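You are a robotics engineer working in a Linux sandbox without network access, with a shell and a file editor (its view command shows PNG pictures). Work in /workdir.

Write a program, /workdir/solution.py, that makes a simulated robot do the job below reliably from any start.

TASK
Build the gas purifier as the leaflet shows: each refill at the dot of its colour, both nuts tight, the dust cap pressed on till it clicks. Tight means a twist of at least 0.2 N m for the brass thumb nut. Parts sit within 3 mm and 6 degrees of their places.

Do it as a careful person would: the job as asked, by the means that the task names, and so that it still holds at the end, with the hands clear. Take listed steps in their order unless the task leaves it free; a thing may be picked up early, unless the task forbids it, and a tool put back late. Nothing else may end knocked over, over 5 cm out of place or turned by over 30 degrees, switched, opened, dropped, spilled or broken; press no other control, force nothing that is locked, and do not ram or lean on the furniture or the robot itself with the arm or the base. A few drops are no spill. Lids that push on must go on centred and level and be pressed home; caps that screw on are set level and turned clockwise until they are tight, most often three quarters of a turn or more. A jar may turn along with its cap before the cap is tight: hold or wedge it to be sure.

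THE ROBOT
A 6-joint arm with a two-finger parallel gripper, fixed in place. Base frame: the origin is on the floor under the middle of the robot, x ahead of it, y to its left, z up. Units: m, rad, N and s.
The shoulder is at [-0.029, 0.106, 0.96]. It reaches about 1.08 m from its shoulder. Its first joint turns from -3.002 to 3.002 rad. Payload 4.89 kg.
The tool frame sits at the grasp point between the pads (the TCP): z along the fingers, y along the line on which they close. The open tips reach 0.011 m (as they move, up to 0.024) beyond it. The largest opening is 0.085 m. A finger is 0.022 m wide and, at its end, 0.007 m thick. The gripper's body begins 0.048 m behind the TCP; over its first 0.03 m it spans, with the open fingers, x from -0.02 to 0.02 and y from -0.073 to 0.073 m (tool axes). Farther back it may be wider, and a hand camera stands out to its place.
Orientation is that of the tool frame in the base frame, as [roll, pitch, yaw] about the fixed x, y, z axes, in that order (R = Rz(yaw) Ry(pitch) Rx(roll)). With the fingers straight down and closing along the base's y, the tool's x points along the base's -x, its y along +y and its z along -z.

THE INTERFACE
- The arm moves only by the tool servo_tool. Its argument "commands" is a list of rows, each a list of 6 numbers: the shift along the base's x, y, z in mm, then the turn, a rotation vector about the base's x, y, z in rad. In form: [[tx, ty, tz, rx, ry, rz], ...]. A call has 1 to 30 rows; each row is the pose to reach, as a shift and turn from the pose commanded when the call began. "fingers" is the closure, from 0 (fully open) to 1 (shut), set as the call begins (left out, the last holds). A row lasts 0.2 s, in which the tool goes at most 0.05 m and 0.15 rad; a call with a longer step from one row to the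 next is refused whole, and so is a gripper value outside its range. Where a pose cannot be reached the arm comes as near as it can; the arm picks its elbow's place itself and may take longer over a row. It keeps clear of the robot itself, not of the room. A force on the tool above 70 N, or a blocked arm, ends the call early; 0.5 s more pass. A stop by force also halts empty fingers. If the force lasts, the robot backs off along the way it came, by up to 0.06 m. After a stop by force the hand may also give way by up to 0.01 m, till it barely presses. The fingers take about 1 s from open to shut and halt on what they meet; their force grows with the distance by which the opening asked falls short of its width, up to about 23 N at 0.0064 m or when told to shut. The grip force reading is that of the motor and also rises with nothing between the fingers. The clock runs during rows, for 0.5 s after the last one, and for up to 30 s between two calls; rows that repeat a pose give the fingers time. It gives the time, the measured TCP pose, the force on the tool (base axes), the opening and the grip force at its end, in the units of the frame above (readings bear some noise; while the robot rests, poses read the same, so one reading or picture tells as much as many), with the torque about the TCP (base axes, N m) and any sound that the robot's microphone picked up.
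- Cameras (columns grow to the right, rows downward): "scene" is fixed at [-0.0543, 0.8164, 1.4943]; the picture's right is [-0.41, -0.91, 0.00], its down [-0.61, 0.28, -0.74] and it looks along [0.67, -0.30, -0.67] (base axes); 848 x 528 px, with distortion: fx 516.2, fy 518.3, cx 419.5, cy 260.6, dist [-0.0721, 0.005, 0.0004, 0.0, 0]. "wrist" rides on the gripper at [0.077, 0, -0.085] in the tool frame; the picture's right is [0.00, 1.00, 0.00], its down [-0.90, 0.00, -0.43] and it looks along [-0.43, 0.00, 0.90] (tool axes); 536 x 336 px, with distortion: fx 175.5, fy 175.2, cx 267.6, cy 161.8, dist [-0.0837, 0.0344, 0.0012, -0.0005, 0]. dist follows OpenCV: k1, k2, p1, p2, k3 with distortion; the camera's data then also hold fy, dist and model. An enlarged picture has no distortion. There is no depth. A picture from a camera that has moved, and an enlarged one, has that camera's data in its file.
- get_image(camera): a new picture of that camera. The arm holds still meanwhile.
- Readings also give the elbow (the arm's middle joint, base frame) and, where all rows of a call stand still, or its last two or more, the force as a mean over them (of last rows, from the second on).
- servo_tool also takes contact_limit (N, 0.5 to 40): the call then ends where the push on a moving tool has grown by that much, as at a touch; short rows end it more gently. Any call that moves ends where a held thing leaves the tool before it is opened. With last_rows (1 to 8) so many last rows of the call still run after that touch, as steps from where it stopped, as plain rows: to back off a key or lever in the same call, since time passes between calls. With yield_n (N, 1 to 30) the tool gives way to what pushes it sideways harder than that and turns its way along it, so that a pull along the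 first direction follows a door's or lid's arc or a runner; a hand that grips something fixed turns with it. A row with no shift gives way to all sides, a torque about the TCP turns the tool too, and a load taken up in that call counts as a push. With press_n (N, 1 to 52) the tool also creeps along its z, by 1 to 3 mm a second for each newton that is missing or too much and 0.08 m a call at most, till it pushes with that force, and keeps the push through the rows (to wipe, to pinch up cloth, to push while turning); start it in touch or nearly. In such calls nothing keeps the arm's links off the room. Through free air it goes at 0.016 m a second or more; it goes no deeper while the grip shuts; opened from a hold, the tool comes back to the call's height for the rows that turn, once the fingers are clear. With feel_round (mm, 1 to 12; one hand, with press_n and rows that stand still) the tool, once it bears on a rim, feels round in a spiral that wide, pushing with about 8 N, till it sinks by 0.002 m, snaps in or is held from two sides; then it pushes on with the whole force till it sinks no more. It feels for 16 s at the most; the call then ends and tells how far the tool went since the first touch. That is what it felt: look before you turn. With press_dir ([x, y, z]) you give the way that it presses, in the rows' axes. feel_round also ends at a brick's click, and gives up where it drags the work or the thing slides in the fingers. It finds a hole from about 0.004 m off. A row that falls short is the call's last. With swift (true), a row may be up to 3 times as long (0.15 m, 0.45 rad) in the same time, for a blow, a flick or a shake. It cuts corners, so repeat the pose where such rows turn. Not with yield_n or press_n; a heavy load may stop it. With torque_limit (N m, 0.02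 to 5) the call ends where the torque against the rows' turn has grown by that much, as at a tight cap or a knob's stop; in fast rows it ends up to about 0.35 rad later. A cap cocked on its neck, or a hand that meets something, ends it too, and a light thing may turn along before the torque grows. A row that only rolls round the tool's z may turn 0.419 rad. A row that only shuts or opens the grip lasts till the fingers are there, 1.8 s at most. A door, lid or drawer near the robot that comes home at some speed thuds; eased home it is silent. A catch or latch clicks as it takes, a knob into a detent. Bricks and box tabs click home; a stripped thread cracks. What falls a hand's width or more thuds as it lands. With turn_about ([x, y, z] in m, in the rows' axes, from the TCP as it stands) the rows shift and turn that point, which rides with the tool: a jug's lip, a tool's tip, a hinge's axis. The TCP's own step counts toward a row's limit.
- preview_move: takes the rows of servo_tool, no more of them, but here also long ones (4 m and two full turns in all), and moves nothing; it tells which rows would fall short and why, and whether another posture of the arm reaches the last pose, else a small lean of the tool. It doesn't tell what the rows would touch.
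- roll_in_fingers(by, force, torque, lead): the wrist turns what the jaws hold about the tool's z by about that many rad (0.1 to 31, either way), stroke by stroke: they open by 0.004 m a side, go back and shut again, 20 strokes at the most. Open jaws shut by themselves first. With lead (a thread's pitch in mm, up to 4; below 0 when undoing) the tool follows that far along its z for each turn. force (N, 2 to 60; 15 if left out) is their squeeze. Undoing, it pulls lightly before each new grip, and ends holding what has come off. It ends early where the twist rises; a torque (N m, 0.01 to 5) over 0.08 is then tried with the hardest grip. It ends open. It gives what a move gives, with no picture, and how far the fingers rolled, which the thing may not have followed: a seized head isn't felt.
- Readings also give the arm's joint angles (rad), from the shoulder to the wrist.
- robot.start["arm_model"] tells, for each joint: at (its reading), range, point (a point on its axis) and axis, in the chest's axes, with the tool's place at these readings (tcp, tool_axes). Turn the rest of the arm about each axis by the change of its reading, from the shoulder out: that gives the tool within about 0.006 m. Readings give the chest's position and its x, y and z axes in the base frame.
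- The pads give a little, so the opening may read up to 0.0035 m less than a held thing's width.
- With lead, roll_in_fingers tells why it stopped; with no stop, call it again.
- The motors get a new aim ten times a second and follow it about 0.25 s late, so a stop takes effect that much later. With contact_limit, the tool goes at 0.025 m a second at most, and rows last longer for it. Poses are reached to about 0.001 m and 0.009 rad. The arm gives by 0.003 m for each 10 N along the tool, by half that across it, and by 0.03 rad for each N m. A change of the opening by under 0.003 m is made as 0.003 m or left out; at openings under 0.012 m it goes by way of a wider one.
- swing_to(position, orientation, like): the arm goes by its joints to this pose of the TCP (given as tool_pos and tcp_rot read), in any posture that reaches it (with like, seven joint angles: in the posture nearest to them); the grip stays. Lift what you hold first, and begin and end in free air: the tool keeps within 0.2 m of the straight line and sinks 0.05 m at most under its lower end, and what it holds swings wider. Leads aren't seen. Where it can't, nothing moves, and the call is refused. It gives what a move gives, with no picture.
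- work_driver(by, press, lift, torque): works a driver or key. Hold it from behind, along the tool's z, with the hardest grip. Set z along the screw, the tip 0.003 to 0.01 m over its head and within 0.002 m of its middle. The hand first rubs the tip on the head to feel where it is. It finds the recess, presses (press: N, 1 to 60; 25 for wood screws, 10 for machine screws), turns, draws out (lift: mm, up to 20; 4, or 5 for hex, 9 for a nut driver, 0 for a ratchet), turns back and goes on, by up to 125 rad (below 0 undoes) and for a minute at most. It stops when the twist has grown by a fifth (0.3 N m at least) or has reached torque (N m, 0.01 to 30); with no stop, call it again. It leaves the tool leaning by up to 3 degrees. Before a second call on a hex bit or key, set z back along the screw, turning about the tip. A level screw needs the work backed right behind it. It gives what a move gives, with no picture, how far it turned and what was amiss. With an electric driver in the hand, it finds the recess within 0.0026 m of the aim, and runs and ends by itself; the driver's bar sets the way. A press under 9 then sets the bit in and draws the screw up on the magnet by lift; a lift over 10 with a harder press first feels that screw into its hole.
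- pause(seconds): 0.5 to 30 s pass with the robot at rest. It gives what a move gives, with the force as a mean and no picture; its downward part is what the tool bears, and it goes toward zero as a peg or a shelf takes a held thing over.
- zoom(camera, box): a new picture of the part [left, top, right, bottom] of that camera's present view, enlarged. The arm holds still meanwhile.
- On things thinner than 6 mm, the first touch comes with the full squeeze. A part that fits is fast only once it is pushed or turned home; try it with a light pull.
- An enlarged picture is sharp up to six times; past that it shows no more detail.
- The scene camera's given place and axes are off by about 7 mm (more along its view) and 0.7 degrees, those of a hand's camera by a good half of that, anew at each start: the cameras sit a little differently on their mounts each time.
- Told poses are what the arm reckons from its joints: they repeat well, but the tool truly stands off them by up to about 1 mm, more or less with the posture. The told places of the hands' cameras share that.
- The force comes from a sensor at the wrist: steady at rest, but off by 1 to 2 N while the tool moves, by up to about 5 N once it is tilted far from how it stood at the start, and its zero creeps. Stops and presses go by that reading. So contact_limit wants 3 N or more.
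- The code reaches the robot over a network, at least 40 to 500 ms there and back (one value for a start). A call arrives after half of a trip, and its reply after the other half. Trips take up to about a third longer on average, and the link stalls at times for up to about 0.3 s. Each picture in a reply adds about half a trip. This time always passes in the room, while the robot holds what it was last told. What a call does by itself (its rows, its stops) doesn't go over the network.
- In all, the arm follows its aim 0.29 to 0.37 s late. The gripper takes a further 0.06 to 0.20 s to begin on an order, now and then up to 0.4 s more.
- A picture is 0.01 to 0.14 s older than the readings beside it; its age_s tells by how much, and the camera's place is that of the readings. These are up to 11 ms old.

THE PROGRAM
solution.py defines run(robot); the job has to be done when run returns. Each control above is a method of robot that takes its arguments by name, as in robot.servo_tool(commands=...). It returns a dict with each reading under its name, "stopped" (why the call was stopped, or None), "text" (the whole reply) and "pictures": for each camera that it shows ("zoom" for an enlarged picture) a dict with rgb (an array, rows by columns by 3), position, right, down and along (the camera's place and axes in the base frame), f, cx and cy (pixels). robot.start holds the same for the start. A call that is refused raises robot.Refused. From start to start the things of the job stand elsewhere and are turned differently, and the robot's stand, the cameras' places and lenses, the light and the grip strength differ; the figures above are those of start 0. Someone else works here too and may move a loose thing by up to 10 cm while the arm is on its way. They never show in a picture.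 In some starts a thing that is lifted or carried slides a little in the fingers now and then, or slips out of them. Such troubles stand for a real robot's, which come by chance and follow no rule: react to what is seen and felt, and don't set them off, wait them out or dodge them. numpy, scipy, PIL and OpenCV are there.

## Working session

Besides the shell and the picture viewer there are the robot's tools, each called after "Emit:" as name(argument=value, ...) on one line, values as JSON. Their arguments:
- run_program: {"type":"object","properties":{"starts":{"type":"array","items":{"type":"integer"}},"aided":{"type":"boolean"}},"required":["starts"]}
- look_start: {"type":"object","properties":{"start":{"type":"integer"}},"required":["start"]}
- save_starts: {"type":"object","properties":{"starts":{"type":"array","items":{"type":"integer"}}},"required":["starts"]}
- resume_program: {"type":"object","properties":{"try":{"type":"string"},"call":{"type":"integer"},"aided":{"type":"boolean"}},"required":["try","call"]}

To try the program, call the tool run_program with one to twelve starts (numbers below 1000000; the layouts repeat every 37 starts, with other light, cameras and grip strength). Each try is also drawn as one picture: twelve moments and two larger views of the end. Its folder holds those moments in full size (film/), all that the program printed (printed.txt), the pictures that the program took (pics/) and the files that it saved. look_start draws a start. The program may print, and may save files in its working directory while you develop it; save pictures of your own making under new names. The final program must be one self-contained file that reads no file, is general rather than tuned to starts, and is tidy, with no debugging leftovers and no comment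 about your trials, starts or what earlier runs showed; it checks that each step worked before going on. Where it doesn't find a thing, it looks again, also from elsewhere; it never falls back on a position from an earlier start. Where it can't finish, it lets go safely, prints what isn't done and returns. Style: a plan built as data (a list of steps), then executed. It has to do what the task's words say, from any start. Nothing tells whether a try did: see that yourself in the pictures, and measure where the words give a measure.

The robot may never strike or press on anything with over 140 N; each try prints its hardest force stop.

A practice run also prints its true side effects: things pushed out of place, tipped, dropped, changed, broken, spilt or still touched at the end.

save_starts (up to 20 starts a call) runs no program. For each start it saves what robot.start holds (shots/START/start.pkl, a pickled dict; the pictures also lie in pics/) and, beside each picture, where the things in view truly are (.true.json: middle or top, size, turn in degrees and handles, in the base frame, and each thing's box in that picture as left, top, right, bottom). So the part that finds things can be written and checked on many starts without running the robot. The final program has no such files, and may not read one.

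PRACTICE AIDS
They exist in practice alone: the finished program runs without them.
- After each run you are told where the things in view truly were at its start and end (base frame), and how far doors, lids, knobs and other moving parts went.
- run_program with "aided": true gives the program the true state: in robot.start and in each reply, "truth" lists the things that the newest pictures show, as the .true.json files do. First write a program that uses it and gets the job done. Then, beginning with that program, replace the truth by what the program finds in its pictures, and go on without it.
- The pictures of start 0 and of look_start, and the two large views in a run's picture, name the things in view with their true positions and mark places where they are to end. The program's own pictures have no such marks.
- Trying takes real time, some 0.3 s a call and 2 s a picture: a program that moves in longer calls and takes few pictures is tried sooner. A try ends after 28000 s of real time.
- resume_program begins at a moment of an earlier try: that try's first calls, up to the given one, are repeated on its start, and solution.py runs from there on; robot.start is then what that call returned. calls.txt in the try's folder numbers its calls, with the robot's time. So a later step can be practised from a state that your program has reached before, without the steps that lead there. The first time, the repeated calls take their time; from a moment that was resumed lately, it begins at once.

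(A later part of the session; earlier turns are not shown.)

```bash
cd /workdir && cat src/65_scout.py src/70_handler.py; cat dev.sh build.sh lg.sh src/dev_log.py src/dev_ckpt.py
```

```text
# ---------------------------------------------------------------------------------------------
# Looking over the bench
# ---------------------------------------------------------------------------------------------

STOCK = ((BAR, 1), (RING, 3), (CAP, 1), (NUT, 2), (FRIT, 3), *((kind, 1) for kind in REFILLS), (HEAD, 3), (SLEEVE, 3))
SWEEP_HEIGHT, LOOK_HEIGHT = 0.42, 0.30
NEAR, FAR = 25 * MM, 130 * MM       # how far around its last place a thing is sought


def padded(points, by):
    return np.concatenate([points + by * step for step in (X, -X, Y, -Y)])


class Scout:
    """Finds the base and the parts, and takes the arm about among them."""

    def __init__(self, robot):
        self.robot, self.arm = robot, Arm(robot)
        self.wrist, self.scene = Camera(self.arm, "wrist"), Camera(self.arm, "scene")
        self.bench = self.base = None
        self.load = self.grip = None        # the part in the fingers, and the tool's pose in its frame

    def go(self, *way, **options):
        stopped = self.arm.move(*way, **options)
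        if stopped:
            raise Trouble(stopped)

    def travel(self, tool, opening=None):
        self.go(*self.bench.route(self.arm.tool, tool, max(self.arm.opening, opening or 0), self.load, self.grip),
                opening=opening)

    def zone(self, point):
        """A frame at the point whose y leads away from the robot."""
        return frame(point, axes_from(cross(point - self.arm.linkage.root, Z), Z))

    def station(self, zone, eye, tilt):
        """The tool's pose with its camera at a place in the zone, on the robot's side."""
        return self.wrist.tool_for(apply(zone, eye), bearing(-zone[:3, 1]), tilt)

    def rise_to(self, tool):
        """Goes to a pose high over the bench, and never lower on the way than it is."""
        self.go(shifted(self.arm.tool, max(tool[2, 3] - self.arm.tool[2, 3], 0) * Z), tool, rest=2)

    def sightings(self):
        """Pictures in which to seek the base: the scene camera's, then the hand's from along the bench."""
        tiles = [np.array([x, y]) for y in (0.5, 0.75, 0.25) for x in (0.5, 0.25, 0.75)]
        yield self.scene.crop(tiles[0], 1)
        for tile in tiles:
            yield self.scene.crop(tile, 0.5)
        root = self.arm.linkage.root
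        ahead = bearing(apply(self.scene.mount, Z) - root)
        for aside in (0, 25, -25, 50, -50):
            zone = self.zone(root + 0.7 * heading(ahead + aside * DEG))
            self.rise_to(self.station(zone, (0, -0.08, 0.22), 0))
            for tile in tiles[0], tiles[6]:
                view = self.wrist.crop(tile, 0.5)
                self.wrist.balance(view.rgb)
                yield view

    def calibrate(self, base):
        """Finds how the hand's camera sits and just where the base stands; tells whether five views agree on it."""
        self.base, self.wrist.pose, dot = base, np.eye(4), apply(base.pose, DOTS[1])
        home = bearing(self.arm.linkage.root - dot)
        tools = [frame(dot + 0.24 * Z, axes_from(heading(home + side * DEG), -Z)) for side in (110, 0, -110)]
        for side, lean in (home - 60 * DEG, 40 * DEG), (home + 40 * DEG, -2 * DEG):
            eye = dot + 0.36 * (np.sin(lean) * heading(side) + np.cos(lean) * Z)
            tools.append(self.wrist.tool_for(eye, side, lean - 25 * DEG))
        self.rise_to(tools[0])
        view = self.wrist.shoot(padded(apply(base.pose, DOTS), 0.09))
        self.wrist.balance(view.rgb)
        pose = sight_base(view)
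        log("first", pose is not None, view=view)
        base.pose = base.pose if pose is None else pose
        views = []
        for tool in tools:
            self.go(tool, rest=2)
            views.append(self.wrist.shoot(padded(apply(base.pose, DOTS), 25 * MM)))
            log("calview", view=views[-1])
        seen = [(view, view.project(apply(pose, DOTS[:2])))
                for view, pose in zip(views, map(sight_base, views)) if pose is not None]
        if len(seen) < 2:
            return False

        def freedoms():
            return [Freedom(self.wrist, (0.005,) * 3 + (0.01,) * 3, np.zeros(3)),
                    Freedom(base, (0.02, 0.02, 0.02, 0, 0, 0.1), base.middle)]

        solve(lambda: np.concatenate([(view.project(apply(base.pose, DOTS[:2])) - at).ravel() for view, at in seen]),
              freedoms(), np.zeros(10), lambda miss: 1 / (1 + (miss / 5) ** 2), 6)
        share = fit(views, [base], freedoms(), 1.5 * MM)
        log("cal", share, base.pose[2, 3] / MM, self.wrist.pose[:3, 3] / MM, turn_vector(self.wrist.pose[:3, :3]) / MM, view=views[0], things=[base])
        return share > 0.7

    def spot(self, kind, count, views, chart, highest=18 * MM):
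        """Up to so many unmapped parts of the kind on the chart or, where some are missing, on the base's plate."""
        found = find_parts(kind, count, views, chart, self.bench.things, highest)[:count]
        if len(found) < count:
            plate = Chart(self.base.pose @ frame(np.array([0, ROW, PLATE - 1]) * MM), (0.15, 0.07))
            found += find_parts(kind, count - len(found), views, plate, self.bench.things + [part for _, part in found])
        log("spot", kind.name, [(round(s, 2), np.round(t.middle / MM), round(np.arccos(t.pose[2, 2]) / DEG)) for s, t in found])
        return [part for _, part in found[:count]]

    def sweep(self, highest=18 * MM):
        """Looks along the bench in two rows, and maps what stands on it and all the loose parts."""
        bench, near, far = self.bench, [], []
        zone = self.zone(np.r_[self.base.middle[:2], bench.top])
        self.rise_to(self.station(zone, (-0.4, -0.16, SWEEP_HEIGHT), 0))
        for along in np.linspace(-0.4, 0.4, 5):
            self.go(self.station(zone, (along, -0.16, SWEEP_HEIGHT), 0))
            near.append(self.wrist.crop(np.array([0.5, 0.31]), 0.6))
            log("near", view=near[-1])
        for along in np.linspace(0.44, -0.44, 9):
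            self.go(self.station(zone, (along, -0.06, SWEEP_HEIGHT), 18 * DEG))
            far.append(self.wrist.crop(np.array([0.5, 0.38]), 0.55))
            log("far", view=far[-1])
        views, chart = near + far, Chart(zone, (0.62, 0.33))
        self.wrist.balance(*(view.rgb for view in views))
        bench.clutter, bench.boards, bench.bare = find_clutter(far, zone), find_boards(views, chart), find_bare(views, chart)
        fixed, bench.things = [thing for thing in bench.things if thing.built_in], []
        for thing in fixed:
            bench.add(thing)
        for kind, count in STOCK:
            count -= sum(thing.kind is kind for thing in fixed)
            for part in self.spot(kind, count, views, chart, highest) if count else []:
                bench.add(part)
        bench.things.sort(key=lambda thing: (not thing.upright, norm(thing.middle - bench.linkage.root)))

    def survey(self):
        for view in self.sightings():
            pose = sight_base(view)
            log("sight", pose is not None, view=view)
            if pose is not None and self.calibrate(Thing(BASE, pose, built_in=True)):
                self.bench = Bench(self.arm.linkage, self.base.pose[2, 3] - 1 * MM)
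                self.bench.add(self.base)
                return self.sweep()
        raise Trouble("the base is nowhere to be seen")

    def see_base(self, margin=15 * MM):
        """Takes up where the base stands now, with all that is built on it; tells whether its dots were seen."""
        before = self.base.pose
        view = self.wrist.shoot(padded(apply(before, DOTS), margin))
        if self.load:
            self.load.pose = self.arm.tool @ inverse(self.grip)
        for pose in before, sight_base(view):
            if pose is None:
                continue
            ray = view.eye - apply(pose, DOTS[1])
            base = Thing(BASE, shifted(pose, ray * (before[2, 3] - pose[2, 3]) / ray[2]))
            freedom = Freedom(base, (3 * MM, 3 * MM, 0.5 * MM, 0, 0, 0.03), base.middle)
            share = fit([view], [base], [freedom], 2.5 * MM, [t for t in self.bench.things if t is not self.base])
            log("base", share, dots_shown(view, base.pose), (inverse(before) @ base.pose)[:3, 3] / MM, bearing((inverse(before) @ base.pose)[:3, 0]) / MM, view=view, things=[base])
            if share > 0.6 and np.median(dots_shown(view, base.pose)) > 0.4:
                for thing in self.bench.things:
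                    if thing.built_in:
                        thing.pose = base.pose @ inverse(before) @ thing.pose
                self.base.pose = base.pose
                return True
        return False

    def follow_base(self):
        """Makes sure of the base; where it is not seen from here, looks from higher up and from other sides."""
        if self.see_base():
            return
        dot = apply(self.base.pose, DOTS[1])
        past_bar = 0.16 if self.load and self.load.kind is BAR else 0
        for aside in (0, 50, -50, 110, -110):
            side = bearing(-self.base.pose[:3, 1]) + aside * DEG
            eye = dot + 0.44 * Z + 0.1 * heading(side) + past_bar * heading(side - np.copysign(np.pi / 2, aside))
            tool = self.wrist.tool_for(eye, side, 0)
            if self.bench.room(tool, self.arm.opening, self.bench.obstacles(self.load), AMPLE) >= AMPLE:
                self.travel(tool)
                if self.see_base(FAR) and self.see_base():
                    return
        raise Trouble("the base is not to be seen")

    def look_round(self, points):
        """Three pictures of the points, from well apart."""
        middle, views, obstacles = points.mean(0), [], self.bench.obstacles()
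        zone = self.zone(np.r_[middle[:2], self.bench.top])
        first = np.sign(apply(inverse(zone), self.arm.tool[:3, 3])[0]) or 1
        for aside, back in (0.11 * first, 0.02), (0, 0.17), (-0.11 * first, 0.02):
            height = max(LOOK_HEIGHT, middle[2] - self.bench.top + 0.2)
            tools = (self.station(zone, (aside, -back - more, height + up),
                                  max(np.arctan((back + more) / (height + up)) - 12 * DEG, 0))
                     for up in (0, 0.08) for more in (0, 0.05, -0.05, 0.1, -0.1, 0.15, 0.2))
            tool = next((t for t in tools if self.bench.room(t, FULL_OPENING, obstacles, AMPLE) >= AMPLE), None)
            if tool is not None:
                self.travel(tool, FULL_OPENING)
                views.append(self.wrist.shoot(points))
                log("round", view=views[-1])
        return views

    def seek(self, part, margin):
        """The part as it is now seen within the margin of its place on the map, which it replaces; or None."""
        kind, bench, radius = part.kind, self.bench, part.kind.extent + margin
        views = self.look_round(padded(part.corners, margin))
        bench.forget(part)
        low = part.corners[:, 2].min()
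        floor = low - 9 * MM if margin == NEAR and low > bench.top + 20 * MM else bench.top
        chart = Chart(frame(np.r_[part.middle[:2], floor]), (radius, radius))
        for thing in self.spot(kind, 1, views, chart) if len(views) > 1 else []:
            log("seek", kind.name, thing.note, (thing.middle - part.middle) / MM, (thing.corners[:, 2].min() - bench.top) / MM, np.arccos(thing.pose[2, 2]) / DEG, view=views[1], things=[thing])
            bench.add(thing)
            bench.put_first(thing)
            return thing
        log("seek", kind.name, "not found")
        return None

    def locate(self, kind, doubts):
        """A loose part of the kind, freshly seen from close by. The more doubts, the wider the first look."""
        for highest in (18 * MM, 36 * MM, None):
            for known in self.bench.loose(kind) if doubts < 2 else []:
                part = None if doubts else self.seek(known, NEAR)
                if not part and (part := self.seek(known, FAR)):
                    part = self.seek(part, NEAR)
                if part:
                    return part
            if highest:
                self.sweep(36 * MM if doubts > 2 else highest)
                doubts = 0
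        raise Trouble(f"no loose {kind.name} is to be seen")


# ---------------------------------------------------------------------------------------------
# Taking parts up and setting them down
# ---------------------------------------------------------------------------------------------

PERCH = 15.5 * MM           # how high over the bench top a ring lies on its holder


class Handler(Scout):
    """Takes loose parts up, keeps track of them in the fingers, and sets them down."""

    def __init__(self, robot):
        super().__init__(robot)
        self.first_grip = self.taken_from = None

    def touch_down(self, tool, force=4, pace=2.5 * MM):
        """Moves toward the pose till something resists; returns how far short of it the hand has stayed."""
        stopped = self.arm.move(tool, shift=pace, contact_limit=force)
        if stopped and "left the tool" in stopped:
            raise Trouble(stopped)
        return norm((tool - self.arm.tool)[:3, 3]) if stopped else 0.0

    def back_off(self, distance=45 * MM):
        self.arm.move(self.arm.tool @ frame(-distance * Z), shift=15 * MM)

    def hover(self, part, tool, opening):
        """Brings the open fingers before that pose and looks at the part; returns the change in the part's pose."""
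        kind = part.kind
        depth = min(fingertip(opening) - apply(inverse(tool), part.corners)[:, 2].min(), 30 * MM)
        self.travel(tool @ frame(-(depth + 20 * MM) * Z), opening)
        view, seen = self.wrist.shoot(padded(part.corners, 10 * MM)), Thing(kind, part.pose)
        swivel = 0 if kind.round and abs(part.pose[2, 2]) > 0.99 else 0.03
        freedom = Freedom(seen, (3 * MM, 3 * MM, 0.5 * MM, 0, 0, swivel), seen.middle)
        share = fit([view], [seen], [freedom], 3 * MM, [thing for thing in self.bench.things if thing is not part])
        log("hover", share, rate(seen, [view]), (seen.middle - part.middle) / MM, view=view, things=[seen])
        if share < 0.3 or rate(seen, [view]) < 0.2:
            raise Trouble(f"the {kind.name} is not where it was seen")
        change, part.pose = seen.pose @ inverse(part.pose), seen.pose
        self.go(change @ tool @ frame(-(depth + 3 * MM) * Z), rest=0)
        return change

    def pick(self, part, carry):
        kind = part.kind
        taken = self.hover(part, carry.taken @ carry.grip, open_width(kind)) @ carry.taken
        short = self.touch_down(taken @ carry.grip, 4, 4 * MM)
        log("down", short / MM)
        if short > 4 * MM + part.middle[2] - apply(taken, kind.middle)[2]:
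            raise Trouble(f"the fingers met something on their way to the {kind.name}")
        if short:
            self.arm.move(shifted(self.arm.tool, (fingertip(kind.hold.width * MM) - fingertip(open_width(kind))) * Z))
        self.arm.set_fingers(0)
        log("grip", self.arm.opening / MM, self.arm.reply["grasp_force"], self.arm.force)
        if not -2 < self.arm.opening / MM - kind.hold.width < kind.hold.give + 2:
            raise Trouble(f"the fingers did not close on the {kind.name}")
        self.take_hold(part, taken)
        self.go(shifted(self.arm.tool, 20 * MM * Z), shift=8 * MM, rest=0)
        if not self.holding():
            raise Trouble(f"the {kind.name} has not come up")

    def take_hold(self, part, pose):
        """Notes the grip; the shutting pads have set the part square between them."""
        local = Thing(part.kind, inverse(self.arm.tool) @ pose)
        axis = local.pose[:3, :3] @ part.kind.axis
        local.pose = shifted(turned(local.pose, swing(axis, unit(axis * [1, 0, 1])), local.middle), -local.middle * Y)
        self.load, self.taken_from = part, pose
        self.grip = self.first_grip = inverse(local.pose)

    def on_holder(self, part):
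        """Whether it is a ring that sits on its holder, whose lip fills its bore."""
        return (part.kind is RING and abs(part.pose[2, 2]) > np.cos(5 * DEG)
                and abs(part.corners[:, 2].min() - self.bench.top - PERCH) < 4 * MM)

    def unseat(self, ring):
        """Tips a ring up on the lip of its holder and pushes it off, onto a free part of the board."""
        bench, opening, grip = self.bench, open_width(RING), top_grip(RING, higher=-4)
        around = bench.obstacles(ring)
        bench.holders = np.r_[bench.holders, ring.middle - RING.middle + HOLDER.skin]
        obstacles = bench.obstacles(ring)
        standing = KDTree(obstacles.data[obstacles.data[:, 2] > bench.top + BOARD])

        def awkwardness(tool):
            """The cost of pushing the ring along the tool's -y, and of taking it up there."""
            spot = ring.middle - 40 * MM * tool[:3, 1] - 7 * MM * Z
            there = shifted(tool, spot - ring.middle + 4 * MM * Z)
            room = max(bench.room(turned(there, turn(angle * DEG * Z), spot), opening, obstacles) for angle in (65, 90, 115))
            return (min(bench.strain(shifted(tool, 4 * MM * Z - 46 * MM * tool[:3, 1]), opening, around, 0.1), 40) / 3
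                    + 10 * (1 - max(room, 0) / AMPLE) ** 2 + 500 * max(22 * MM - standing.query(spot)[0], 0)
                    + max(215 - np.sum(norm(bench.boards - spot) < 50 * MM), 0) / 7)

        pose, _ = bench.easiest(ring, spins(RING, ring.pose), grip, obstacles, liking=awkwardness)
        if pose is None:
            raise Trouble("there is no room to grip the seal ring")
        pose = self.hover(ring, pose @ grip, opening) @ pose
        tool = pose @ grip
        high = tool[:3, 1]
        self.touch_down(tool, 5, 6 * MM)
        self.arm.set_fingers(36 * MM)
        tipped = turned(self.arm.tool, turn(10 * DEG * cross(high, Z)), ring.middle - 17 * MM * high)
        self.arm.move(shifted(tipped, -1 * MM * high), shifted(tipped, -6.5 * MM * high), shift=3 * MM)
        self.arm.set_fingers(opening)
        over = frame(ring.middle + (3.3 * MM + fingertip(opening)) * Z, tool[:3, :3])
        self.arm.move(shifted(over, -3 * MM * high))
        self.arm.move(shifted(over, -46 * MM * high), shift=22 * MM)
        self.go(shifted(self.arm.tool, 30 * MM * Z))
        ring.pose = shifted(ring.pose, -36 * MM * high - 7 * MM * Z)

    def holding(self):
        return bool(self.load) and self.arm.opening > (self.load.kind.hold.width - 4) * MM

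    def measure_load(self):
        """Finds how the part sits in the fingers, where it may have slid or swung; tells whether it is seen."""
        if not self.holding():
            raise Trouble(f"the {self.load.kind.name} has slipped out")
        kind, tool = self.load.kind, self.arm.tool
        if kind is RING:        # it need only drop round the spigot
            return True
        taken, axes = Thing(kind, tool @ inverse(self.first_grip)), tool[:3, :3]
        view = self.wrist.shoot(padded(np.r_[taken.corners, taken.corners - 10 * MM * Z], 5 * MM))
        pads = apply(tool, (fingertip(self.arm.opening) - 5 * MM) * Z)

        def attempt(slide, angle):
            part = Thing(kind, shifted(turned(taken.pose, turn(angle * axes[:, 1]), pads), -slide * Z))
            shifts = (0.7 * MM, 0.7 * MM, 2 * MM) if slide else (1.5 * MM, 0.7 * MM, 0.5 * MM)
            turns = (0.005, 0.04 if angle else 0.01, 0.005)
            share = fit([view], [part], [Freedom(part, shifts + turns, pads, axes, axes)], 2 * MM)
            return share - 0.03 * bool(slide) - 3 * slide - 0.4 * abs(angle), part.pose

        tries = [attempt(slide * MM, 0) for slide in range(0, 16, 3)]
        if max(share for share, _ in tries) < 0.6:
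            tries += [attempt(slide * MM, angle * DEG) for slide in (0, 4, 8) for angle in (5, -5, 10, -10, 17, -17)]
        share, pose = max(tries, key=lambda pair: pair[0])
        log("load", share, np.array([t[0] for t in tries[:6]]), (Thing(kind, pose).middle - taken.middle) @ axes / MM, turn_vector(pose[:3, :3] @ taken.pose[:3, :3].T) @ axes / DEG, self.arm.opening / MM, view=view, things=[Thing(kind, pose)])
        if share > 0.25:
            self.grip = inverse(pose) @ tool
        return share > 0.25

    def let_go(self):
        part, self.load = self.load, None
        part.pose = self.arm.tool @ inverse(self.grip)
        self.arm.set_fingers(open_width(part.kind))
        self.back_off()
        self.bench.put_first(part)
        return part

    def set_down(self, place):
        """Leaves the held part in that pose, lowering it till it touches."""
        self.travel(shifted(place, 30 * MM * Z) @ self.grip)
        self.measure_load()
        self.go(shifted(place, 12 * MM * Z) @ self.grip, shift=10 * MM)
        short = self.touch_down(shifted(place, -6 * MM * Z) @ self.grip, 3)
        log("set", short / MM)
        self.let_go()

    def empty_hand(self):
        """Sets a part that is still held down where it is safe, and takes the hand clear; tells whether one has fallen."""
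        part = self.load
        if self.holding():
            self.arm.move(shifted(self.arm.tool, 40 * MM * Z), shift=10 * MM)
            obstacles = self.bench.obstacles(part)
            for places in self.bench.free_places(part), [self.taken_from], self.bench.free_places(part, 90):
                place, _ = self.bench.easiest(part, places, self.grip, obstacles)
                if place is not None:
                    self.set_down(place)
                    return False
            self.touch_down(shifted(self.arm.tool, (self.bench.top - self.arm.tool[2, 3]) * Z), 3, 5 * MM)
            self.let_go()
            return True
        self.load = None
        self.arm.set_fingers(min(self.arm.opening + 2 * PLAY, FULL_OPENING))
        self.back_off()
        return part is not None
#!/bin/bash
# dev.sh [RUNDIR STEP|-] [ONLY python expr] [runfile]
cd /workdir; : > /tmp/dev_state.py
if [ -n "$1" ] && [ "$1" != "-" ]; then f=$(ls runs/$1/ck$(printf %02d $2)_*); echo "STATE='$(base64 -w0 $f)'" >> /tmp/dev_state.py; echo $f; fi
[ -n "$3" ] && echo "ONLY=$3" >> /tmp/dev_state.py
./build.sh src/dev_log.py src/dev_ckpt.py /tmp/dev_state.py ${4:-src/dev_run.py}
#!/bin/bash
cd /workdir; cat src/[1-8]*.py "$@" > solution.py; python3 -c "import ast;ast.parse(open('solution.py').read())"
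#!/bin/bash
# lg.sh RUNPATTERN [egrep pattern]
for d in /workdir/runs/$1; do echo "== $(basename $d)"; grep -v -E " (near|far|round|calview)#" $d/log.txt | grep -E "${2:-.}" | sed 's/np.float64//g' | cut -c1-${3:-230}; done


import pickle, time
LOG=[]; TRUTH={}; SHOW=True; ROBOT=[None]; VIEWS=[]
_shoot=Camera.crop
def _logged(self,*a):
    v=_shoot(self,*a); v.index=len(VIEWS)
    VIEWS.append(dict(name=self.name,tool=v.tool,opening=self.arm.opening,position=v.told[:3,3],right=v.told[:3,0],down=v.told[:3,1],along=v.told[:3,2],f=v.f,cx=v.centre[0],cy=v.centre[1]))
    return v
Camera.crop=_logged
LOGF=[None]
def log(tag,*a,view=None,things=(),only=True):
    if not only: return
    def f(x):
        if isinstance(x,np.ndarray): return '['+' '.join('%.2f'%y for y in x.ravel())+']'
        return '%.2f'%x if isinstance(x,(float,np.floating)) else str(x).replace('\n',' | ')
    if LOGF[0] is None: LOGF[0]=open('log.txt','w')
    t=ROBOT[0].arm.reply['t'] if ROBOT[0] else 0
    LOGF[0].write('%6.1f %s%s %s\n'%(t,tag,'' if view is None else '#%d'%view.index,' '.join(map(f,a)))); LOGF[0].flush()
    if view is not None: LOG.append(dict(tag=tag,view=view.index,cam=view.camera.pose,things=[(t.kind.name,t.pose) for t in things],all=[(t.kind.name,t.pose) for t in ROBOT[0].bench.things] if ROBOT[0] and ROBOT[0].bench else []))
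def dump(robot):
    pickle.dump(dict(log=LOG,views=VIEWS,truth=TRUTH,start=robot.start,white=ROBOT[0].wrist.white),open('log.pkl','wb'))


import base64, zlib, copy, io
CALLS=[0]
class Counted:
    def __init__(s,robot,start): s._r=robot; s.start=start; s.Refused=robot.Refused
    def __getattr__(s,n):
        f=getattr(s._r,n)
        def g(**k):
            r=f(**k); CALLS[0]+=1; return r
        return g
KINDS={k.name:k for k in [*[v for v in list(globals().values()) if isinstance(v,Kind)],*REFILLS,RING]}
class P(pickle.Pickler):
    def persistent_id(s,o): return ('kind',o.name) if isinstance(o,Kind) else None
class U(pickle.Unpickler):
    def persistent_load(s,p): return KINDS[p[1]]
def pack(B,extra):
    st=dict(B.robot.start); st['pictures']={k:dict(v,rgb=v['rgb'].shape) for k,v in st['pictures'].items()}; st.pop('truth',None)
    b=B.bench; ids={id(t):i for i,t in enumerate(b.things)}
    D=dict(start=st,cam=B.wrist.pose,white=B.wrist.white,top=b.top,things=[(t.kind,dict((k,v) for k,v in t.__dict__.items() if k!='kind')) for t in b.things],base=ids[id(B.base)],
           maps=[m.astype(np.float32) for m in (b.clutter,b.boards,b.bare)],reply={k:v for k,v in B.arm.reply.items() if k not in('pictures','truth')},calls=CALLS[0],extra=extra)
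    f=io.BytesIO(); P(f).dump(D); return zlib.compress(f.getvalue())
def checkpoint(B,k):
    open('ck%02d_call%d.bin'%(k,CALLS[0]),'wb').write(pack(B,k))
def restore(robot,blob):
    D=U(io.BytesIO(zlib.decompress(base64.b64decode(blob)))).load(); st=D['start']
    for v in st['pictures'].values(): v['rgb']=np.full(v['rgb'],128,np.uint8)
    B=Builder(Counted(robot,st)); B.wrist.pose,B.wrist.white=D['cam'],D['white']; B.arm.read(D['reply']); CALLS[0]=D['calls']
    b=B.bench=Bench(B.arm.linkage,D['top']); b.clutter,b.boards,b.bare=[m.astype(float) for m in D['maps']]
    for kind,d in D['things']:
        t=Thing(kind,d['pose']); t.__dict__.update(d); b.things.append(t)
    B.base=b.things[D['base']]
    return B,D['extra']
STATE=None; ONLY=None
```

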